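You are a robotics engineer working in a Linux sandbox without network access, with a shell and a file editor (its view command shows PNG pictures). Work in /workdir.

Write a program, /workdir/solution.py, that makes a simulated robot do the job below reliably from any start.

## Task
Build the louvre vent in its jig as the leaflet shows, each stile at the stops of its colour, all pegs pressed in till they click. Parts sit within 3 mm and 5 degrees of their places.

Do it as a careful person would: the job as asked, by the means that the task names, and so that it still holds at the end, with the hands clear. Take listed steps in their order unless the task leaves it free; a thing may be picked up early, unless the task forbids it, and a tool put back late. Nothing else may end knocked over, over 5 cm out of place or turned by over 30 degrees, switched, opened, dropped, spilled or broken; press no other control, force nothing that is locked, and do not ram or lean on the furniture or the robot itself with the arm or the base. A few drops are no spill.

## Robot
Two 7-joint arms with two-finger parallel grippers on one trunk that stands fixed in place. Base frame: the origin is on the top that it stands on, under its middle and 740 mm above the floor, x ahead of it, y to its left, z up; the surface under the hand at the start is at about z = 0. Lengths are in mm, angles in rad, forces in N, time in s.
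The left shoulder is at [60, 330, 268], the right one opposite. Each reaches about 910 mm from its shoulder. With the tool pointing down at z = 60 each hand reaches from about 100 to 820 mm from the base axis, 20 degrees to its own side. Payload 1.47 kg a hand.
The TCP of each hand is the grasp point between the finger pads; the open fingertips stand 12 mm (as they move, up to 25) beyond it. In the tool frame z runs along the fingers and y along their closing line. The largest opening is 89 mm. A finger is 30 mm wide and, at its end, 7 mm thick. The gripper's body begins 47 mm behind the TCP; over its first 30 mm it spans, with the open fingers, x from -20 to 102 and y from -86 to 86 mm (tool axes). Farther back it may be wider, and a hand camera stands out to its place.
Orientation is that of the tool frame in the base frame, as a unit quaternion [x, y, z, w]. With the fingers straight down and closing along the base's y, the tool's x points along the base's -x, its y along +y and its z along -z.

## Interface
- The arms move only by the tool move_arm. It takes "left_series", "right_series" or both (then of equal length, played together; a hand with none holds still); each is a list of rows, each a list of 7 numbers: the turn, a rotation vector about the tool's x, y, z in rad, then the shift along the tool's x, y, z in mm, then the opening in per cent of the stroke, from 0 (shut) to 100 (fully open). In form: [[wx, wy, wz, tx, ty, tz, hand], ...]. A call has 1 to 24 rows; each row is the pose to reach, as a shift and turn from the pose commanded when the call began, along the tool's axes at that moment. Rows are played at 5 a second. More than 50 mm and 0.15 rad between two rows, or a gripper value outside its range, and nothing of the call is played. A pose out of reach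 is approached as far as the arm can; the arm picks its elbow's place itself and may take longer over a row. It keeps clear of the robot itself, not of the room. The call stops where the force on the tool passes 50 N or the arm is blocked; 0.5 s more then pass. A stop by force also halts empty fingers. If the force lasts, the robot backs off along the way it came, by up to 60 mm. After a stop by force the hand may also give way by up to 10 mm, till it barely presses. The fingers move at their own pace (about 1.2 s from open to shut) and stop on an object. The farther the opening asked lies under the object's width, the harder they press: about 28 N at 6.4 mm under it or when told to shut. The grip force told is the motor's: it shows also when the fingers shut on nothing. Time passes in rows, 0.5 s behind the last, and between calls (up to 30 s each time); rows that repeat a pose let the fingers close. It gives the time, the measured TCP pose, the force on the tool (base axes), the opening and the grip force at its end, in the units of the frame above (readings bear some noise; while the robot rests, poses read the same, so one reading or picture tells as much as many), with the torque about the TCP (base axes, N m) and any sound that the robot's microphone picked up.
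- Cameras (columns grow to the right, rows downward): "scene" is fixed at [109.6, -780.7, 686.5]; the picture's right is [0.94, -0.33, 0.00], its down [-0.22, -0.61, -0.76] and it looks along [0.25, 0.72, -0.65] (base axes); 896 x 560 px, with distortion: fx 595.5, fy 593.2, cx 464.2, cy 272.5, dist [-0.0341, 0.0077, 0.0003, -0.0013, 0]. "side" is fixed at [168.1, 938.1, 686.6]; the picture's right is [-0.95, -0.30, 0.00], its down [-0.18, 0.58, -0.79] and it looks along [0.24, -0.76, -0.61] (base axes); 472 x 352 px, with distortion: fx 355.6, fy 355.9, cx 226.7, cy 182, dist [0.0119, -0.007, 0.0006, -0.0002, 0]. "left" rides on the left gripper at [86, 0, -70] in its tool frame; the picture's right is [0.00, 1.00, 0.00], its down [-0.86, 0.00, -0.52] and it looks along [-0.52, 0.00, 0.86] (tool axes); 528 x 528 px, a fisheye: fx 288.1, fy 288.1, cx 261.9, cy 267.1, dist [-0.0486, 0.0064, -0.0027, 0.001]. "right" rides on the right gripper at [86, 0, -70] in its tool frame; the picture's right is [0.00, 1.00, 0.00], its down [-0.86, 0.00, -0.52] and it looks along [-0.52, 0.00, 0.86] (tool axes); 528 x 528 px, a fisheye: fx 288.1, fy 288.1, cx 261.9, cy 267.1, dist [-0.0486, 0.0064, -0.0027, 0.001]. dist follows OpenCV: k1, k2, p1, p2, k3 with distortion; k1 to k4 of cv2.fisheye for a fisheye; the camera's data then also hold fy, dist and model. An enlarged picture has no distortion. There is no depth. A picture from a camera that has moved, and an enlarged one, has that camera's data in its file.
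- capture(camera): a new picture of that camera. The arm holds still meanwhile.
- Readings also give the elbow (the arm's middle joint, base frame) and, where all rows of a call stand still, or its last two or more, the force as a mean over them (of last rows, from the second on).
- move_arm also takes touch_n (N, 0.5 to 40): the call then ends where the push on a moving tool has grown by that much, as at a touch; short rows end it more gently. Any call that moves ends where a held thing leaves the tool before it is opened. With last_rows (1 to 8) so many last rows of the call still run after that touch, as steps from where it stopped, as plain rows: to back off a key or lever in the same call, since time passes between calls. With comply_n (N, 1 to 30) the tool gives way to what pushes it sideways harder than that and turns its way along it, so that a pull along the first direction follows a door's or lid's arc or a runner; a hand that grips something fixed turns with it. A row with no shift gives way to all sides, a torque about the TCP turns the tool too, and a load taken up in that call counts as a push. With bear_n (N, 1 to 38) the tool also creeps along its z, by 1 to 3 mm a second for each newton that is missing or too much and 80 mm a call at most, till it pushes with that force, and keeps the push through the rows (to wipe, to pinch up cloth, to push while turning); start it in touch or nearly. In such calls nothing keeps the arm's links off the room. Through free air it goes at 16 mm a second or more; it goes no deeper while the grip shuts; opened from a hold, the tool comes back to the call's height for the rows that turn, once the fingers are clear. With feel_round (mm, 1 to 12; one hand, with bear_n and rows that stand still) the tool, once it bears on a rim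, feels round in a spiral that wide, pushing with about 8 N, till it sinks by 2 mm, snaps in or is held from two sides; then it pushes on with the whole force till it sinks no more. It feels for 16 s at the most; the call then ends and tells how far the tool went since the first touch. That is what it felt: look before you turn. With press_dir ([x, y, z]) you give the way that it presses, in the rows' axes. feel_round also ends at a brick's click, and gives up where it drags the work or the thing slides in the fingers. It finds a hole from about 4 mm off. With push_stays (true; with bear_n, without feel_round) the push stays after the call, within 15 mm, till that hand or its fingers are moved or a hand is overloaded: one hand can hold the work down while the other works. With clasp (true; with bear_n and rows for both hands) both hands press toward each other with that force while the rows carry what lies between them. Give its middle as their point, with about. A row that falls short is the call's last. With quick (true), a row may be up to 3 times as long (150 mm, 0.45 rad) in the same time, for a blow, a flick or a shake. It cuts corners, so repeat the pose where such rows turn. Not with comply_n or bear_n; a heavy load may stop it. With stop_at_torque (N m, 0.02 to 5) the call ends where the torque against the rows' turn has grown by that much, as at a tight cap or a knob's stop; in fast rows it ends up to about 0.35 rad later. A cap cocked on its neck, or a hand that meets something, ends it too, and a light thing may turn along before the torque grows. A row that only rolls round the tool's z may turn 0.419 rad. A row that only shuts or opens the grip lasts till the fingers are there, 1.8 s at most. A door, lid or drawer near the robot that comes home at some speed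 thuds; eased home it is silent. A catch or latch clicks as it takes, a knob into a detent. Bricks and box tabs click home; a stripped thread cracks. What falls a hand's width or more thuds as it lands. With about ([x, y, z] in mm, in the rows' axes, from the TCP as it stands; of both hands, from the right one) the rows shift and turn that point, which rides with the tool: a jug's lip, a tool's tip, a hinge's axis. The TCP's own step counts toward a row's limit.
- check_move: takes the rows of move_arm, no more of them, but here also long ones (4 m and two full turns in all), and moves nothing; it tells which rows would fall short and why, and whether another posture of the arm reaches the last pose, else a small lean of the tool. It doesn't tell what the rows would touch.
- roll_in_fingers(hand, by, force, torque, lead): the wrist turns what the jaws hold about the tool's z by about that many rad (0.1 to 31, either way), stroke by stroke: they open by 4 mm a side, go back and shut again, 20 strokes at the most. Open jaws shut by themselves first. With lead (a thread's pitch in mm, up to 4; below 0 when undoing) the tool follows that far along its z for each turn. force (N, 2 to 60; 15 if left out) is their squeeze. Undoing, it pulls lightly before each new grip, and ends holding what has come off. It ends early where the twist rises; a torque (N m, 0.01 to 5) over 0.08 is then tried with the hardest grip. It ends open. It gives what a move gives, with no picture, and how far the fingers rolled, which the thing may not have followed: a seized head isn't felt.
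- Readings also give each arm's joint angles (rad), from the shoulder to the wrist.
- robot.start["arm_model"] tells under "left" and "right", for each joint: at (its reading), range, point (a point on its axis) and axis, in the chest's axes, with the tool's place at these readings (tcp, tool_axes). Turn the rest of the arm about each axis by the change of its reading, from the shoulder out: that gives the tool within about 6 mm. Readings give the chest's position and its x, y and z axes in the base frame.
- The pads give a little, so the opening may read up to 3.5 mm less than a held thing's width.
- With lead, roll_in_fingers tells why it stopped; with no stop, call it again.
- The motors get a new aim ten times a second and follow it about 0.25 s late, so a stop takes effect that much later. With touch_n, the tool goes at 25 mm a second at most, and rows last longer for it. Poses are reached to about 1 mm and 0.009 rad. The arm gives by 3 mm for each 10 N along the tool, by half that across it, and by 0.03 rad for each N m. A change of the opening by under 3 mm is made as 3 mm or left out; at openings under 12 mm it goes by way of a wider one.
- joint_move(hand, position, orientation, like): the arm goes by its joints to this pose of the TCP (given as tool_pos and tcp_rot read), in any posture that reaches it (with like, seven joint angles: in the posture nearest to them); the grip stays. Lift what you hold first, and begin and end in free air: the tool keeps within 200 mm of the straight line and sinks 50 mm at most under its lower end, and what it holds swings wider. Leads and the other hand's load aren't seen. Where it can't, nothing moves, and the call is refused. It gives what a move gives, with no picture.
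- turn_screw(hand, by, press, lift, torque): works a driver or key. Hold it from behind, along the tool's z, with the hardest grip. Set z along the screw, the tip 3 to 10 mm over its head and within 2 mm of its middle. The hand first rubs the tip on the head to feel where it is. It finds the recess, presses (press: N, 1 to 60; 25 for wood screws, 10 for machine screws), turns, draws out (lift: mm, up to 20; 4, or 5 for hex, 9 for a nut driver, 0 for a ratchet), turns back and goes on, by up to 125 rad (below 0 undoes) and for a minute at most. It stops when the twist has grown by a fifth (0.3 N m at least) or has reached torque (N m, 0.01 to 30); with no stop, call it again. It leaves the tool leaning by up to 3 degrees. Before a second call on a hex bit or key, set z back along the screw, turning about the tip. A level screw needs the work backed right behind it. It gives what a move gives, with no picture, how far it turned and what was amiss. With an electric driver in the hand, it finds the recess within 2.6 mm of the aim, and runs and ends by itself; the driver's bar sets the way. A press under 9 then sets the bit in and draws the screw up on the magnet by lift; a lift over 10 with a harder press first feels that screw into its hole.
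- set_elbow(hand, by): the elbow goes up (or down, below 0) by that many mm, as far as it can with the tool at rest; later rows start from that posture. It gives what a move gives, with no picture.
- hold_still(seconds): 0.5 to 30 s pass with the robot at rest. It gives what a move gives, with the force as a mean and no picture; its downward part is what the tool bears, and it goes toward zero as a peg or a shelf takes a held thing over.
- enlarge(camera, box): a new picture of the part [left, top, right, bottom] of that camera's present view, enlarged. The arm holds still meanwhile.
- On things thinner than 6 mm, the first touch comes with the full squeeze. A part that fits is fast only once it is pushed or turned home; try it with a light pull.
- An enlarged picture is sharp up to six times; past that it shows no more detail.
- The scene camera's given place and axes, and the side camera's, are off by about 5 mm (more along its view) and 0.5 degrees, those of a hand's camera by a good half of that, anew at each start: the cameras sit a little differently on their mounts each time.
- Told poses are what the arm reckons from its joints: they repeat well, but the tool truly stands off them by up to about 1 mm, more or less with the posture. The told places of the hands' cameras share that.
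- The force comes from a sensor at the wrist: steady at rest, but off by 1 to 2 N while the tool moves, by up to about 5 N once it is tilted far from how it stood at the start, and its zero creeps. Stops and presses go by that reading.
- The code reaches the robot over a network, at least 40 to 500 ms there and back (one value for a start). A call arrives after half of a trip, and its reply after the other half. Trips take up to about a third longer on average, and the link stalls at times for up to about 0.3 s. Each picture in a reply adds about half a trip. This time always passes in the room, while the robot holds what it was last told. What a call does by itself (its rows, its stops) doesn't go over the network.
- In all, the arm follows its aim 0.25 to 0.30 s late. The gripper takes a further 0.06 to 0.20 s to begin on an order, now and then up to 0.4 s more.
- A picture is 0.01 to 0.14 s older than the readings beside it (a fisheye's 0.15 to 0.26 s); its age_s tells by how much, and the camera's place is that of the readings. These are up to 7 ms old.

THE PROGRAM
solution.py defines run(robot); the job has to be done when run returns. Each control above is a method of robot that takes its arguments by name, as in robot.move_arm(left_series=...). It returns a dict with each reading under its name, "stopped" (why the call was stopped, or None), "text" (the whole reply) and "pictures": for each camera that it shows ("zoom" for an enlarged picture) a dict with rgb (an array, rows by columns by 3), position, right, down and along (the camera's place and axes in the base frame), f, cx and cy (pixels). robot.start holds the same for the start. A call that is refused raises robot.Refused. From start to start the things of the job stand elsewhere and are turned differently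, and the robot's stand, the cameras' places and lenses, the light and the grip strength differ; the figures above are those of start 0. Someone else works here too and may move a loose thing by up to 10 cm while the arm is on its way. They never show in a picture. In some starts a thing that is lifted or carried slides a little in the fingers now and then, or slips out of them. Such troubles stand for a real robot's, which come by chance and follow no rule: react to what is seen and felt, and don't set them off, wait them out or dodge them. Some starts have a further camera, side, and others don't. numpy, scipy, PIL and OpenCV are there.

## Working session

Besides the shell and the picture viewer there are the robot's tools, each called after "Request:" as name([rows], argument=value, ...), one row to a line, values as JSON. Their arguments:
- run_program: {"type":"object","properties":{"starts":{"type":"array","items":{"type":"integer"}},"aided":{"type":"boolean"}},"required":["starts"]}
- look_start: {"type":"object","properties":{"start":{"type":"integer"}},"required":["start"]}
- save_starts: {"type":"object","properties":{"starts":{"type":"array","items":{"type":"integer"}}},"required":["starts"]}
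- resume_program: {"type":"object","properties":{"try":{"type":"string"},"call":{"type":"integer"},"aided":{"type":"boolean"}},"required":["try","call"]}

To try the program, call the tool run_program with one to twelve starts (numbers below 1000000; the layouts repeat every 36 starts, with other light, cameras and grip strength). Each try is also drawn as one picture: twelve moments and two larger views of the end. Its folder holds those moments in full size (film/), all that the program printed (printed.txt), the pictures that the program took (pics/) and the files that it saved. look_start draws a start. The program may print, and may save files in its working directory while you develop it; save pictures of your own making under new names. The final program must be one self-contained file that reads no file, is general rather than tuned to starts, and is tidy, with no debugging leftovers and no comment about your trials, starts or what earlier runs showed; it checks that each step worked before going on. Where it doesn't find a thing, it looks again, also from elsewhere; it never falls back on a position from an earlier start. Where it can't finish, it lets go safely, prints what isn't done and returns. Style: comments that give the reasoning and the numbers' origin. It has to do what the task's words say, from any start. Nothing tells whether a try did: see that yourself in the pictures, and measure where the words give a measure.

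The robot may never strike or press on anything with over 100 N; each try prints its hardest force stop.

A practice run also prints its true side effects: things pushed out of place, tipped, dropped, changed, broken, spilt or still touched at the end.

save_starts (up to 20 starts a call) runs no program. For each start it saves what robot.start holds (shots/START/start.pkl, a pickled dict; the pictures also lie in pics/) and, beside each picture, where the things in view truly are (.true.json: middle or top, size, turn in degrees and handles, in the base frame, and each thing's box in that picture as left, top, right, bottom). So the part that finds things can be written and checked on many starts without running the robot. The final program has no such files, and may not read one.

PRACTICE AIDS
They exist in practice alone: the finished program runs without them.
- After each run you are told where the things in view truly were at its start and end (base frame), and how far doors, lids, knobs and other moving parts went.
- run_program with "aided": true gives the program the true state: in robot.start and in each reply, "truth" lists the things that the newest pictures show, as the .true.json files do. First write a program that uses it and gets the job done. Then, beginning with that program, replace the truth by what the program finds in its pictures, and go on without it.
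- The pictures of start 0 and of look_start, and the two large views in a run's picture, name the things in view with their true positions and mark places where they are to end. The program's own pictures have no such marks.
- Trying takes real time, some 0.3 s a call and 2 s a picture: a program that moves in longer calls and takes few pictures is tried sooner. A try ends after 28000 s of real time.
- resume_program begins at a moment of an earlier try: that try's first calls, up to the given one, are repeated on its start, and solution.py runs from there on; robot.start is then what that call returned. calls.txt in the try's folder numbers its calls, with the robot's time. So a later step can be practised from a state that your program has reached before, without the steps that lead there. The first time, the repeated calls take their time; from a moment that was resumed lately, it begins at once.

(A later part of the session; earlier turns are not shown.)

Request:
run_program(starts=[32,33,34,35,56,57,58,62,64,65,66,67], aided=true)

```text
start 32: the program ran to its end; ended at 1569 s after 935 calls; force stops 1, the hardest at 50 N; side effects: none; picture: runs/051_start32/film.png
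truly, at the start (base frame, mm): red-marked stile middle [304.0, -183.0, 20.0], turned -177.0 degrees; lapped rail middle [355.0, -369.0, 20.0], turned -105.0 degrees; cover bead middle [345.0, 405.0, 6.0], turned 0.0 degrees; blue-marked stile middle [431.0, -270.0, 20.0], turned -9.0 degrees; lapped rail middle [208.0, -450.0, 20.0], turned -93.0 degrees; cover bead middle [270.0, 495.0, 6.0], turned -4.0 degrees; louvre slat middle [304.0, 326.0, 30.0], turned 81.0 degrees; louvre slat middle [307.0, 296.0, 30.0], turned 81.0 degrees; louvre slat middle [309.0, 266.0, 30.0], turned 81.0 degrees; louvre slat middle [312.0, 237.0, 30.0], turned 81.0 degrees; louvre slat middle [315.0, 207.0, 30.0], turned 81.0 degrees; corner peg middle [469.0, 318.0, 35.0], turned -91.0 degrees; button peg middle [411.0, 364.0, 6.0], turned 130.0 degrees; corner peg middle [468.0, 284.0, 35.0], turned -91.0 degrees; button peg middle [485.0, 388.0, 6.0], turned 123.0 degrees; corner peg middle [468.0, 250.0, 35.0], turned -91.0 degrees
truly, at the end (base frame, mm): red-marked stile middle [274.0, 16.0, 32.0], turned -90.0 degrees; lapped rail middle [366.0, -102.0, 32.0], turned -90.0 degrees; cover bead middle [274.0, 16.0, 58.0], turned -90.0 degrees; blue-marked stile middle [456.0, 15.0, 32.0], turned -90.0 degrees; lapped rail middle [365.0, 132.0, 32.0], turned 90.0 degrees; cover bead middle [457.0, 15.0, 58.0], turned -90.0 degrees; louvre slat middle [366.0, -57.0, 33.0], turned 90.0 degrees; louvre slat middle [365.0, -21.0, 33.0], turned 90.0 degrees; louvre slat middle [365.0, 15.0, 33.0], turned 90.0 degrees; louvre slat middle [365.0, 51.0, 33.0], turned 90.0 degrees; louvre slat middle [365.0, 87.0, 33.0], turned 90.0 degrees; corner peg middle [456.0, 132.0,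 43.0], turned -120.0 degrees; button peg middle [274.0, -38.0, 57.0], turned -11.0 degrees; corner peg middle [274.0, 132.0, 43.0], turned -150.0 degrees; button peg middle [456.0, -38.0, 57.0], turned 108.0 degrees; corner peg middle [456.0, -102.0, 43.0], turned -151.0 degrees
[154] blue stile: the blue stile slipped out of the fingers
[874] button peg: the button peg slipped out of the fingers
[935] end 30 button peg 1931s cpu 177s

start 33: the program ran to its end; ended at 1281 s after 902 calls; force stops 0; side effects: none; picture: runs/051_start33/film.png
truly, at the start (base frame, mm): red-marked stile middle [331.0, -174.0, 20.0], turned 2.0 degrees; lapped rail middle [405.0, -302.0, 20.0], turned -88.0 degrees; cover bead middle [345.0, 405.0, 6.0], turned 0.0 degrees; blue-marked stile middle [373.0, -241.0, 20.0], turned 0.0 degrees; lapped rail middle [440.0, -409.0, 20.0], turned -64.0 degrees; cover bead middle [371.0, 520.0, 6.0], turned 25.0 degrees; louvre slat middle [316.0, 350.0, 30.0], turned 83.0 degrees; louvre slat middle [320.0, 320.0, 30.0], turned 83.0 degrees; louvre slat middle [324.0, 290.0, 30.0], turned 83.0 degrees; louvre slat middle [328.0, 260.0, 30.0], turned 83.0 degrees; louvre slat middle [332.0, 231.0, 30.0], turned 83.0 degrees; corner peg middle [472.0, 331.0, 35.0], turned -90.0 degrees; button peg middle [441.0, 317.0, 6.0], turned -22.0 degrees; corner peg middle [472.0, 297.0, 35.0], turned -90.0 degrees; button peg middle [584.0, 207.0, 6.0], turned -22.0 degrees; corner peg middle [472.0, 263.0, 35.0], turned -90.0 degrees
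truly, at the end (base frame, mm): red-marked stile middle [274.0, 16.0, 32.0], turned -90.0 degrees; lapped rail middle [365.0, -102.0, 32.0], turned -90.0 degrees; cover bead middle [274.0, 15.0, 58.0], turned -90.0 degrees; blue-marked stile middle [456.0, 15.0, 32.0], turned -90.0 degrees; lapped rail middle [365.0, 132.0, 32.0], turned -90.0 degrees; cover bead middle [456.0, 15.0, 58.0], turned -90.0 degrees; louvre slat middle [364.0, -57.0, 33.0], turned 90.0 degrees; louvre slat middle [364.0, -21.0, 33.0], turned 90.0 degrees; louvre slat middle [365.0, 15.0, 33.0], turned 90.0 degrees; louvre slat middle [364.0, 51.0, 33.0], turned 90.0 degrees; louvre slat middle [365.0, 87.0, 33.0], turned 90.0 degrees; corner peg middle [456.0, 132.0, 43.0], turned -121.0 degrees; button peg middle [456.0, -39.0, 57.0], turned 153.0 degrees; corner peg middle [274.0, 132.0, 43.0], turned -148.0 degrees; button peg middle [274.0, -38.0, 57.0], turned 15.0 degrees; corner peg middle [456.0, -102.0, 43.0], turned -150.0 degrees
[645] cover bead: the cover bead is not fully in its seat
[690] cover bead: the cover bead is not fully in its seat
[846] button peg: the button peg had to be drawn into the open
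[902] end 30 button peg 1816s cpu 286s

start 34: the program ran to its end; ended at 1349 s after 911 calls; force stops 1, the hardest at 50 N; side effects: none; picture: runs/051_start34/film.png
truly, at the start (base frame, mm): red-marked stile middle [384.0, -181.0, 20.0], turned 2.0 degrees; lapped rail middle [355.0, -321.0, 20.0], turned -90.0 degrees; cover bead middle [414.0, 431.0, 6.0], turned 20.0 degrees; blue-marked stile middle [429.0, -262.0, 20.0], turned -5.0 degrees; lapped rail middle [492.0, -380.0, 20.0], turned 97.0 degrees; cover bead middle [470.0, 570.0, 6.0], turned 175.0 degrees; louvre slat middle [243.0, 338.0, 30.0], turned 87.0 degrees; louvre slat middle [249.0, 308.0, 30.0], turned 87.0 degrees; louvre slat middle [255.0, 279.0, 30.0], turned 87.0 degrees; louvre slat middle [261.0, 249.0, 30.0], turned 87.0 degrees; louvre slat middle [267.0, 220.0, 30.0], turned 87.0 degrees; corner peg middle [482.0, 344.0, 35.0], turned -91.0 degrees; button peg middle [376.0, 284.0, 6.0], turned -38.0 degrees; corner peg middle [481.0, 310.0, 35.0], turned -91.0 degrees; button peg middle [424.0, 242.0, 6.0], turned -60.0 degrees; corner peg middle [481.0, 276.0, 35.0], turned -91.0 degrees
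truly, at the end (base frame, mm): red-marked stile middle [274.0, 15.0, 32.0], turned -90.0 degrees; lapped rail middle [365.0, -102.0, 32.0], turned -90.0 degrees; cover bead middle [274.0, 14.0, 58.0], turned -90.0 degrees; blue-marked stile middle [456.0, 15.0, 32.0], turned -90.0 degrees; lapped rail middle [365.0, 132.0, 32.0], turned 90.0 degrees; cover bead middle [456.0, 16.0, 58.0], turned 90.0 degrees; louvre slat middle [365.0, -57.0, 33.0], turned 90.0 degrees; louvre slat middle [365.0, -21.0, 33.0], turned 90.0 degrees; louvre slat middle [365.0, 15.0, 33.0], turned 90.0 degrees; louvre slat middle [364.0, 51.0, 33.0], turned 90.0 degrees; louvre slat middle [364.0, 87.0, 33.0], turned 90.0 degrees; corner peg middle [456.0, 132.0, 43.0], turned -120.0 degrees; button peg middle [274.0, -39.0, 57.0], turned 9.0 degrees; corner peg middle [274.0, 132.0, 43.0], turned -176.0 degrees; button peg middle [456.0, 70.0, 57.0], turned -132.0 degrees; corner peg middle [456.0, -102.0, 43.0], turned -151.0 degrees
[280] slat 3: the slat slipped out of the fingers
[443] rail: the rail slipped out of the fingers
[807] The cover bead has left its seat.
[911] end 30 button peg 1729s cpu 179s

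start 35: the program ran to its end; ended at 673 s after 393 calls; force stops 0; side effects: none; picture: runs/051_start35/film.png
truly, at the start (base frame, mm): red-marked stile middle [228.0, -162.0, 20.0], turned -13.0 degrees; lapped rail middle [347.0, -326.0, 20.0], turned -98.0 degrees; cover bead middle [334.0, 445.0, 6.0], turned 6.0 degrees; blue-marked stile middle [376.0, -252.0, 20.0], turned 4.0 degrees; lapped rail middle [255.0, -457.0, 20.0], turned 106.0 degrees; cover bead middle [181.0, 556.0, 6.0], turned 23.0 degrees; louvre slat middle [283.0, 327.0, 30.0], turned 70.0 degrees; louvre slat middle [280.0, 297.0, 30.0], turned 70.0 degrees; louvre slat middle [277.0, 267.0, 30.0], turned 70.0 degrees; louvre slat middle [274.0, 237.0, 30.0], turned 70.0 degrees; louvre slat middle [271.0, 207.0, 30.0], turned 70.0 degrees; corner peg middle [478.0, 312.0, 35.0], turned -89.0 degrees; button peg middle [591.0, 240.0, 7.0], turned 108.0 degrees; corner peg middle [478.0, 278.0, 35.0], turned -89.0 degrees; button peg middle [595.0, 350.0, 6.0], turned 0.0 degrees; corner peg middle [479.0, 244.0, 35.0], turned -89.0 degrees
truly, at the end (base frame, mm): red-marked stile middle [228.0, -162.0, 20.0], turned -13.0 degrees; lapped rail middle [347.0, -326.0, 20.0], turned -98.0 degrees; cover bead middle [334.0, 445.0, 6.0], turned 6.0 degrees; blue-marked stile middle [376.0, -252.0, 20.0], turned 4.0 degrees; lapped rail middle [255.0, -457.0, 20.0], turned 106.0 degrees; cover bead middle [181.0, 556.0, 6.0], turned 23.0 degrees; louvre slat middle [283.0, 327.0, 30.0], turned 70.0 degrees; louvre slat middle [280.0, 297.0, 30.0], turned 70.0 degrees; louvre slat middle [277.0, 267.0, 30.0], turned 70.0 degrees; louvre slat middle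 [274.0, 237.0, 30.0], turned 70.0 degrees; louvre slat middle [271.0, 207.0, 30.0], turned 70.0 degrees; corner peg middle [478.0, 312.0, 35.0], turned -89.0 degrees; button peg middle [591.0, 240.0, 7.0], turned 108.0 degrees; corner peg middle [478.0, 278.0, 35.0], turned -89.0 degrees; button peg middle [595.0, 350.0, 6.0], turned 0.0 degrees; corner peg middle [479.0, 244.0, 35.0], turned -89.0 degrees
[41] find the jig: the jig was not found
[78] find the jig: the jig was not found
[119] find the jig: the jig was not found
[158] find the jig: the jig was not found
[198] find the jig: the jig was not found
[234] find the jig: the jig was not found
[274] find the jig: the jig was not found
[310] find the jig: the jig was not found
[350] find the jig: the jig was not found
[389] find the jig: the jig was not found
[389] Traceback (most recent call last):
  File "solution.py", line 2655, in run
    (job.attempt(name, step) if hasattr(job, 'attempt') else step())
     ~~~~~~~~~~~^^^^^^^^^^^^
  File "solution.py", line 2474, in attempt
    raise Stuck("it failed ten times")
<run_path>.Stuck: it failed ten times

[393] end 0 find the jig 694s cpu 176s

start 56: the program ran to its end; ended at 1138 s after 836 calls; force stops 1, the hardest at 50 N; side effects: none; picture: runs/051_start56/film.png
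truly, at the start (base frame, mm): red-marked stile middle [392.0, -592.0, 20.0], turned -1.0 degrees; lapped rail middle [339.0, -723.0, 20.0], turned -89.0 degrees; cover bead middle [319.0, 32.0, 6.0], turned -18.0 degrees; blue-marked stile middle [281.0, -663.0, 20.0], turned 3.0 degrees; lapped rail middle [196.0, -814.0, 20.0], turned 77.0 degrees; cover bead middle [390.0, 123.0, 6.0], turned 178.0 degrees; louvre slat middle [201.0, -77.0, 30.0], turned 102.0 degrees; louvre slat middle [214.0, -104.0, 30.0], turned 102.0 degrees; louvre slat middle [227.0, -131.0, 30.0], turned 102.0 degrees; louvre slat middle [240.0, -158.0, 30.0], turned 102.0 degrees; louvre slat middle [253.0, -185.0, 30.0], turned 102.0 degrees; corner peg middle [413.0, -59.0, 35.0], turned -80.0 degrees; button peg middle [634.0, 17.0, 6.0], turned 117.0 degrees; corner peg middle [419.0, -93.0, 35.0], turned -80.0 degrees; button peg middle [464.0, 21.0, 6.0], turned 82.0 degrees; corner peg middle [424.0, -126.0, 35.0], turned -80.0 degrees
truly, at the end (base frame, mm): red-marked stile middle [274.0, -384.0, 32.0], turned -90.0 degrees; lapped rail middle [364.0, -502.0, 32.0], turned -90.0 degrees; cover bead middle [274.0, -385.0, 58.0], turned -90.0 degrees; blue-marked stile middle [456.0, -385.0, 32.0], turned -90.0 degrees; lapped rail middle [364.0, -268.0, 32.0], turned 90.0 degrees; cover bead middle [455.0, -385.0, 58.0], turned 90.0 degrees; louvre slat middle [365.0, -457.0, 33.0], turned 90.0 degrees; louvre slat middle [364.0, -421.0, 33.0], turned 90.0 degrees; louvre slat middle [364.0, -385.0, 33.0], turned 90.0 degrees; louvre slat middle [365.0, -349.0, 33.0], turned 90.0 degrees; louvre slat middle [365.0, -313.0, 33.0], turned 90.0 degrees; corner peg middle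 [455.0, -268.0, 43.0], turned -120.0 degrees; button peg middle [455.0, -439.0, 57.0], turned -71.0 degrees; corner peg middle [273.0, -267.0, 43.0], turned -91.0 degrees; button peg middle [455.0, -331.0, 57.0], turned -24.0 degrees; corner peg middle [455.0, -502.0, 43.0], turned -121.0 degrees
[150] slat 1: the slat slipped out of the fingers
[421] corner peg: the corner peg slipped out of the fingers
[730] button peg: it found no way there; nothing moved
[836] end 30 button peg 1536s cpu 141s

start 57: the program ran to its end; ended at 1002 s after 787 calls; force stops 0; side effects: none; picture: runs/051_start57/film.png
truly, at the start (base frame, mm): red-marked stile middle [355.0, -149.0, 20.0], turned -2.0 degrees; lapped rail middle [420.0, -289.0, 20.0], turned 100.0 degrees; cover bead middle [294.0, 465.0, 6.0], turned 0.0 degrees; blue-marked stile middle [325.0, -206.0, 20.0], turned 0.0 degrees; lapped rail middle [446.0, -379.0, 20.0], turned 79.0 degrees; cover bead middle [189.0, 564.0, 6.0], turned 2.0 degrees; louvre slat middle [262.0, 388.0, 30.0], turned 67.0 degrees; louvre slat middle [258.0, 359.0, 30.0], turned 67.0 degrees; louvre slat middle [253.0, 329.0, 30.0], turned 67.0 degrees; louvre slat middle [248.0, 300.0, 30.0], turned 67.0 degrees; louvre slat middle [244.0, 270.0, 30.0], turned 67.0 degrees; corner peg middle [399.0, 386.0, 35.0], turned -94.0 degrees; button peg middle [452.0, 408.0, 6.0], turned 127.0 degrees; corner peg middle [397.0, 352.0, 35.0], turned -94.0 degrees; button peg middle [603.0, 318.0, 6.0], turned -53.0 degrees; corner peg middle [394.0, 318.0, 35.0], turned -94.0 degrees
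truly, at the end (base frame, mm): red-marked stile middle [224.0, 66.0, 32.0], turned -90.0 degrees; lapped rail middle [315.0, -51.0, 32.0], turned 90.0 degrees; cover bead middle [224.0, 66.0, 58.0], turned -90.0 degrees; blue-marked stile middle [406.0, 66.0, 32.0], turned -90.0 degrees; lapped rail middle [315.0, 183.0, 32.0], turned 90.0 degrees; cover bead middle [407.0, 65.0, 58.0], turned -90.0 degrees; louvre slat middle [314.0, -7.0, 33.0], turned 90.0 degrees; louvre slat middle [314.0, 29.0, 33.0], turned 90.0 degrees; louvre slat middle [314.0, 65.0, 33.0], turned 90.0 degrees; louvre slat middle [315.0, 101.0, 33.0], turned 90.0 degrees; louvre slat middle [315.0, 137.0, 33.0], turned 90.0 degrees; corner peg middle [406.0, 183.0, 43.0], turned -120.0 degrees; button peg middle [406.0, 12.0, 57.0], turned -133.0 degrees; corner peg middle [224.0, 183.0, 43.0], turned -151.0 degrees; button peg middle [406.0, 120.0, 57.0], turned -79.0 degrees; corner peg middle [406.0, -51.0, 43.0], turned -152.0 degrees
[787] end 30 button peg 1311s cpu 104s

start 58: the program ran to its end; ended at 1149 s after 849 calls; force stops 2, the hardest at 50 N; side effects: none; picture: runs/051_start58/film.png
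truly, at the start (base frame, mm): red-marked stile middle [347.0, -194.0, 20.0], turned 1.0 degrees; lapped rail middle [374.0, -320.0, 20.0], turned -90.0 degrees; cover bead middle [353.0, 403.0, 6.0], turned -1.0 degrees; blue-marked stile middle [371.0, -262.0, 20.0], turned -4.0 degrees; lapped rail middle [383.0, -372.0, 20.0], turned -87.0 degrees; cover bead middle [242.0, 522.0, 6.0], turned -19.0 degrees; louvre slat middle [294.0, 335.0, 30.0], turned 92.0 degrees; louvre slat middle [303.0, 307.0, 30.0], turned 92.0 degrees; louvre slat middle [311.0, 278.0, 30.0], turned 92.0 degrees; louvre slat middle [320.0, 249.0, 30.0], turned 92.0 degrees; louvre slat middle [328.0, 220.0, 30.0], turned 92.0 degrees; corner peg middle [470.0, 340.0, 35.0], turned -95.0 degrees; button peg middle [531.0, 382.0, 6.0], turned 108.0 degrees; corner peg middle [466.0, 306.0, 35.0], turned -95.0 degrees; button peg middle [644.0, 300.0, 6.0], turned -138.0 degrees; corner peg middle [463.0, 272.0, 35.0], turned -95.0 degrees
truly, at the end (base frame, mm): red-marked stile middle [274.0, 15.0, 32.0], turned -90.0 degrees; lapped rail middle [365.0, -102.0, 32.0], turned -90.0 degrees; cover bead middle [274.0, 15.0, 58.0], turned -90.0 degrees; blue-marked stile middle [456.0, 16.0, 32.0], turned -90.0 degrees; lapped rail middle [365.0, 132.0, 32.0], turned -90.0 degrees; cover bead middle [456.0, 15.0, 58.0], turned -90.0 degrees; louvre slat middle [365.0, -57.0, 33.0], turned 90.0 degrees; louvre slat middle [365.0, -21.0, 33.0], turned 90.0 degrees; louvre slat middle [364.0, 15.0, 33.0], turned 90.0 degrees; louvre slat middle [364.0, 51.0, 33.0], turned 90.0 degrees; louvre slat middle [365.0, 87.0, 33.0], turned 90.0 degrees; corner peg middle [456.0, 133.0,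 43.0], turned -120.0 degrees; button peg middle [456.0, -38.0, 57.0], turned 50.0 degrees; corner peg middle [274.0, 132.0, 43.0], turned -149.0 degrees; button peg middle [456.0, 70.0, 57.0], turned -110.0 degrees; corner peg middle [455.0, -102.0, 43.0], turned -123.0 degrees
[154] blue stile: the blue stile slipped out of the fingers
[849] end 30 button peg 1517s cpu 156s

start 62: the program ran to its end; ended at 918 s after 744 calls; force stops 0; side effects: none; picture: runs/051_start62/film.png
truly, at the start (base frame, mm): red-marked stile middle [354.0, -580.0, 20.0], turned 2.0 degrees; lapped rail middle [355.0, -721.0, 20.0], turned -90.0 degrees; cover bead middle [303.0, 40.0, 6.0], turned 1.0 degrees; blue-marked stile middle [362.0, -662.0, 20.0], turned 1.0 degrees; lapped rail middle [299.0, -829.0, 20.0], turned 96.0 degrees; cover bead middle [527.0, 126.0, 6.0], turned 155.0 degrees; louvre slat middle [235.0, -47.0, 30.0], turned 67.0 degrees; louvre slat middle [231.0, -77.0, 30.0], turned 67.0 degrees; louvre slat middle [226.0, -107.0, 30.0], turned 67.0 degrees; louvre slat middle [221.0, -136.0, 30.0], turned 67.0 degrees; louvre slat middle [216.0, -166.0, 30.0], turned 67.0 degrees; corner peg middle [435.0, -66.0, 35.0], turned -109.0 degrees; button peg middle [561.0, 14.0, 6.0], turned -17.0 degrees; corner peg middle [424.0, -98.0, 35.0], turned -109.0 degrees; button peg middle [657.0, -112.0, 6.0], turned -10.0 degrees; corner peg middle [413.0, -130.0, 35.0], turned -109.0 degrees
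truly, at the end (base frame, mm): red-marked stile middle [274.0, -384.0, 32.0], turned -90.0 degrees; lapped rail middle [364.0, -502.0, 32.0], turned -90.0 degrees; cover bead middle [273.0, -384.0, 58.0], turned -90.0 degrees; blue-marked stile middle [456.0, -385.0, 32.0], turned -90.0 degrees; lapped rail middle [364.0, -268.0, 32.0], turned 90.0 degrees; cover bead middle [456.0, -386.0, 58.0], turned 90.0 degrees; louvre slat middle [364.0, -457.0, 33.0], turned 90.0 degrees; louvre slat middle [364.0, -421.0, 33.0], turned 90.0 degrees; louvre slat middle [364.0, -385.0, 33.0], turned 90.0 degrees; louvre slat middle [365.0, -349.0, 33.0], turned 90.0 degrees; louvre slat middle [365.0, -313.0, 33.0], turned 90.0 degrees; corner peg middle [456.0, -268.0, 43.0], turned -148.0 degrees; button peg middle [455.0, -439.0, 57.0], turned -18.0 degrees; corner peg middle [274.0, -267.0, 43.0], turned -147.0 degrees; button peg middle [456.0, -331.0, 57.0], turned -41.0 degrees; corner peg middle [456.0, -502.0, 43.0], turned -179.0 degrees
[700] button peg: the button peg did not come between the fingers
[744] end 30 button peg 1328s cpu 100s

start 64: the program ran to its end; ended at 1166 s after 872 calls; force stops 0; side effects: none; picture: runs/051_start64/film.png
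truly, at the start (base frame, mm): red-marked stile middle [239.0, -190.0, 20.0], turned 5.0 degrees; lapped rail middle [328.0, -328.0, 20.0], turned -88.0 degrees; cover bead middle [274.0, 396.0, 6.0], turned 1.0 degrees; blue-marked stile middle [288.0, -261.0, 20.0], turned 1.0 degrees; lapped rail middle [239.0, -423.0, 20.0], turned 116.0 degrees; cover bead middle [168.0, 529.0, 6.0], turned -165.0 degrees; louvre slat middle [247.0, 329.0, 30.0], turned 70.0 degrees; louvre slat middle [244.0, 299.0, 30.0], turned 70.0 degrees; louvre slat middle [241.0, 269.0, 30.0], turned 70.0 degrees; louvre slat middle [238.0, 239.0, 30.0], turned 70.0 degrees; louvre slat middle [235.0, 209.0, 30.0], turned 70.0 degrees; corner peg middle [428.0, 330.0, 35.0], turned -88.0 degrees; button peg middle [543.0, 369.0, 6.0], turned -76.0 degrees; corner peg middle [429.0, 296.0, 35.0], turned -88.0 degrees; button peg middle [365.0, 315.0, 6.0], turned 38.0 degrees; corner peg middle [430.0, 262.0, 35.0], turned -88.0 degrees
truly, at the end (base frame, mm): red-marked stile middle [224.0, 15.0, 32.0], turned -90.0 degrees; lapped rail middle [315.0, -102.0, 32.0], turned -90.0 degrees; cover bead middle [224.0, 15.0, 58.0], turned -90.0 degrees; blue-marked stile middle [406.0, 15.0, 32.0], turned -90.0 degrees; lapped rail middle [315.0, 132.0, 32.0], turned 90.0 degrees; cover bead middle [406.0, 15.0, 58.0], turned 90.0 degrees; louvre slat middle [315.0, -57.0, 33.0], turned 90.0 degrees; louvre slat middle [315.0, -21.0, 33.0], turned 90.0 degrees; louvre slat middle [314.0, 15.0, 33.0], turned 90.0 degrees; louvre slat middle [315.0, 51.0, 33.0], turned 90.0 degrees; louvre slat middle [314.0, 87.0, 33.0], turned 90.0 degrees; corner peg middle [406.0, 132.0, 43.0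], turned -120.0 degrees; button peg middle [405.0, -39.0, 57.0], turned -148.0 degrees; corner peg middle [224.0, 132.0, 43.0], turned -147.0 degrees; button peg middle [223.0, 69.0, 57.0], turned -76.0 degrees; corner peg middle [405.0, -102.0, 43.0], turned -150.0 degrees
[598] corner peg: the corner peg did not click
[732] button peg: the button peg did not come between the fingers
[872] end 30 button peg 1544s cpu 108s

start 65: the program ran to its end; ended at 1355 s after 888 calls; force stops 0; side effects: none; picture: runs/051_start65/film.png
truly, at the start (base frame, mm): red-marked stile middle [345.0, -199.0, 20.0], turned -1.0 degrees; lapped rail middle [294.0, -326.0, 20.0], turned -85.0 degrees; cover bead middle [270.0, 407.0, 6.0], turned 176.0 degrees; blue-marked stile middle [329.0, -258.0, 20.0], turned -2.0 degrees; lapped rail middle [272.0, -431.0, 20.0], turned -63.0 degrees; cover bead middle [171.0, 522.0, 6.0], turned 42.0 degrees; louvre slat middle [273.0, 349.0, 30.0], turned 77.0 degrees; louvre slat middle [274.0, 319.0, 30.0], turned 77.0 degrees; louvre slat middle [274.0, 289.0, 30.0], turned 77.0 degrees; louvre slat middle [275.0, 259.0, 30.0], turned 77.0 degrees; louvre slat middle [276.0, 229.0, 30.0], turned 77.0 degrees; corner peg middle [422.0, 331.0, 35.0], turned -90.0 degrees; button peg middle [440.0, 376.0, 6.0], turned -124.0 degrees; corner peg middle [422.0, 297.0, 35.0], turned -90.0 degrees; button peg middle [384.0, 302.0, 6.0], turned 90.0 degrees; corner peg middle [422.0, 263.0, 35.0], turned -90.0 degrees
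truly, at the end (base frame, mm): red-marked stile middle [224.0, 15.0, 32.0], turned -90.0 degrees; lapped rail middle [315.0, -102.0, 32.0], turned -90.0 degrees; cover bead middle [223.0, 15.0, 58.0], turned 90.0 degrees; blue-marked stile middle [406.0, 15.0, 32.0], turned -90.0 degrees; lapped rail middle [315.0, 132.0, 32.0], turned 90.0 degrees; cover bead middle [406.0, 15.0, 58.0], turned -90.0 degrees; louvre slat middle [316.0, -57.0, 33.0], turned 90.0 degrees; louvre slat middle [315.0, -21.0, 33.0], turned 90.0 degrees; louvre slat middle [316.0, 15.0, 33.0], turned 90.0 degrees; louvre slat middle [315.0, 51.0, 33.0], turned 90.0 degrees; louvre slat middle [315.0, 87.0, 33.0], turned 90.0 degrees; corner peg middle [406.0, 132.0, 43.0], turned -119.0 degrees; button peg middle [406.0, -39.0, 57.0], turned 135.0 degrees; corner peg middle [224.0, 132.0, 43.0], turned -150.0 degrees; button peg middle [224.0, -39.0, 57.0], turned 71.0 degrees; corner peg middle [406.0, -102.0, 43.0], turned -123.0 degrees
[298] slat 4: the slat is not in the fingers as it was
[334] slat 4: the slat slipped out of the fingers
[650] cover bead: the cover bead slipped out of the fingers
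[888] end 30 button peg 1788s cpu 208s

start 66: the program ran to its end; ended at 1224 s after 855 calls; force stops 0; side effects: none; picture: runs/051_start66/film.png
truly, at the start (base frame, mm): red-marked stile middle [403.0, -178.0, 20.0], turned 6.0 degrees; lapped rail middle [493.0, -333.0, 20.0], turned 93.0 degrees; cover bead middle [332.0, 408.0, 6.0], turned 5.0 degrees; blue-marked stile middle [278.0, -265.0, 20.0], turned -5.0 degrees; lapped rail middle [216.0, -409.0, 20.0], turned -161.0 degrees; cover bead middle [417.0, 551.0, 6.0], turned -19.0 degrees; louvre slat middle [279.0, 338.0, 30.0], turned 82.0 degrees; louvre slat middle [282.0, 308.0, 30.0], turned 82.0 degrees; louvre slat middle [285.0, 278.0, 30.0], turned 82.0 degrees; louvre slat middle [288.0, 248.0, 30.0], turned 82.0 degrees; louvre slat middle [292.0, 218.0, 30.0], turned 82.0 degrees; corner peg middle [472.0, 331.0, 35.0], turned -90.0 degrees; button peg middle [604.0, 314.0, 6.0], turned 157.0 degrees; corner peg middle [472.0, 297.0, 35.0], turned -90.0 degrees; button peg middle [578.0, 375.0, 6.0], turned 35.0 degrees; corner peg middle [472.0, 263.0, 35.0], turned -90.0 degrees
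truly, at the end (base frame, mm): red-marked stile middle [273.0, 16.0, 32.0], turned -90.0 degrees; lapped rail middle [364.0, -102.0, 32.0], turned 90.0 degrees; cover bead middle [274.0, 15.0, 58.0], turned -90.0 degrees; blue-marked stile middle [456.0, 15.0, 32.0], turned -90.0 degrees; lapped rail middle [364.0, 132.0, 32.0], turned 90.0 degrees; cover bead middle [455.0, 15.0, 58.0], turned -90.0 degrees; louvre slat middle [365.0, -57.0, 33.0], turned 90.0 degrees; louvre slat middle [365.0, -21.0, 33.0], turned 90.0 degrees; louvre slat middle [365.0, 15.0, 33.0], turned 90.0 degrees; louvre slat middle [365.0, 51.0, 33.0], turned 90.0 degrees; louvre slat middle [365.0, 87.0, 33.0], turned 90.0 degrees; corner peg middle [456.0, 132.0, 43.0], turned -121.0 degrees; button peg middle [455.0, 69.0, 57.0], turned -111.0 degrees; corner peg middle [274.0, 133.0, 43.0], turned -150.0 degrees; button peg middle [456.0, -39.0, 57.0], turned -161.0 degrees; corner peg middle [455.0, -102.0, 43.0], turned -150.0 degrees
[855] end 30 button peg 1553s cpu 113s

start 67: the program ran to its end; ended at 1192 s after 842 calls; force stops 0; side effects: none; picture: runs/051_start67/film.png
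truly, at the start (base frame, mm): red-marked stile middle [303.0, -190.0, 20.0], turned -173.0 degrees; lapped rail middle [355.0, -321.0, 20.0], turned -90.0 degrees; cover bead middle [507.0, 425.0, 6.0], turned -174.0 degrees; blue-marked stile middle [366.0, -267.0, 20.0], turned 0.0 degrees; lapped rail middle [382.0, -441.0, 20.0], turned 136.0 degrees; cover bead middle [289.0, 486.0, 6.0], turned -172.0 degrees; louvre slat middle [300.0, 351.0, 30.0], turned 79.0 degrees; louvre slat middle [301.0, 321.0, 30.0], turned 79.0 degrees; louvre slat middle [303.0, 291.0, 30.0], turned 79.0 degrees; louvre slat middle [304.0, 261.0, 30.0], turned 79.0 degrees; louvre slat middle [306.0, 231.0, 30.0], turned 79.0 degrees; corner peg middle [468.0, 348.0, 35.0], turned -91.0 degrees; button peg middle [633.0, 359.0, 6.0], turned 117.0 degrees; corner peg middle [467.0, 314.0, 35.0], turned -91.0 degrees; button peg middle [593.0, 259.0, 6.0], turned -177.0 degrees; corner peg middle [467.0, 280.0, 35.0], turned -91.0 degrees
truly, at the end (base frame, mm): red-marked stile middle [274.0, 14.0, 32.0], turned -90.0 degrees; lapped rail middle [365.0, -102.0, 32.0], turned -90.0 degrees; cover bead middle [273.0, 15.0, 58.0], turned 90.0 degrees; blue-marked stile middle [456.0, 14.0, 32.0], turned -90.0 degrees; lapped rail middle [365.0, 132.0, 32.0], turned 90.0 degrees; cover bead middle [456.0, 15.0, 58.0], turned 90.0 degrees; louvre slat middle [366.0, -58.0, 33.0], turned 90.0 degrees; louvre slat middle [366.0, -22.0, 33.0], turned 90.0 degrees; louvre slat middle [366.0, 14.0, 33.0], turned 90.0 degrees; louvre slat middle [365.0, 50.0, 33.0], turned 90.0 degrees; louvre slat middle [364.0, 86.0, 33.0], turned 90.0 degrees; corner peg middle [456.0, 131.0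, 43.0], turned -120.0 degrees; button peg middle [456.0, -40.0, 57.0], turned -141.0 degrees; corner peg middle [274.0, 131.0, 43.0], turned -147.0 degrees; button peg middle [273.0, -39.0, 57.0], turned -37.0 degrees; corner peg middle [456.0, -103.0, 43.0], turned -150.0 degrees
[842] end 30 button peg 1553s cpu 115s
```

```bash
cd /workdir && ls runs/051_start35 runs/051_start35/pics | head -60 && cat runs/051_start35/printed.txt | head -20 && wc -l src/*.py
```

```text
runs/051_start35:
calls.txt
film
film.png
log.txt
notes.txt
pics
printed.txt
solution.py
state00_0.pkl
truth.txt

runs/051_start35/pics:
000_left.json
000_left.png
000_right.json
000_right.png
000_scene.json
000_scene.png
000_side.json
000_side.png
015_right.json
015_right.png
022_right.json
022_right.png
027_right.json
027_right.png
042_left.json
042_left.png
047_left.json
047_left.png
052_left.json
052_left.png
066_right.json
066_right.png
071_right.json
071_right.png
076_right.json
076_right.png
089_left.json
089_left.png
094_left.json
094_left.png
098_left.json
098_left.png
114_right.json
114_right.png
119_right.json
119_right.png
123_right.json
123_right.png
137_left.json
137_left.png
142_left.json
142_left.png
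146_left.json
146_left.png
160_right.json
160_right.png
164_right.json
[41] find the jig: the jig was not found
[78] find the jig: the jig was not found
[119] find the jig: the jig was not found
[158] find the jig: the jig was not found
[198] find the jig: the jig was not found
[234] find the jig: the jig was not found
[274] find the jig: the jig was not found
[310] find the jig: the jig was not found
[350] find the jig: the jig was not found
[389] find the jig: the jig was not found
[389] Traceback (most recent call last):
  File "solution.py", line 2655, in run
    (job.attempt(name, step) if hasattr(job, 'attempt') else step())
     ~~~~~~~~~~~^^^^^^^^^^^^
  File "solution.py", line 2474, in attempt
    raise Stuck("it failed ten times")
<run_path>.Stuck: it failed ten times

[393] end 0 find the jig 694s cpu 176s
    98 src/a_head.py
   341 src/b0_shape.py
   181 src/c_vision.py
   142 src/d_find.py
   243 src/e_arm.py
   627 src/f_bench.py
   890 src/g_steps.py
    12 src/h_run.py
  2534 total
```

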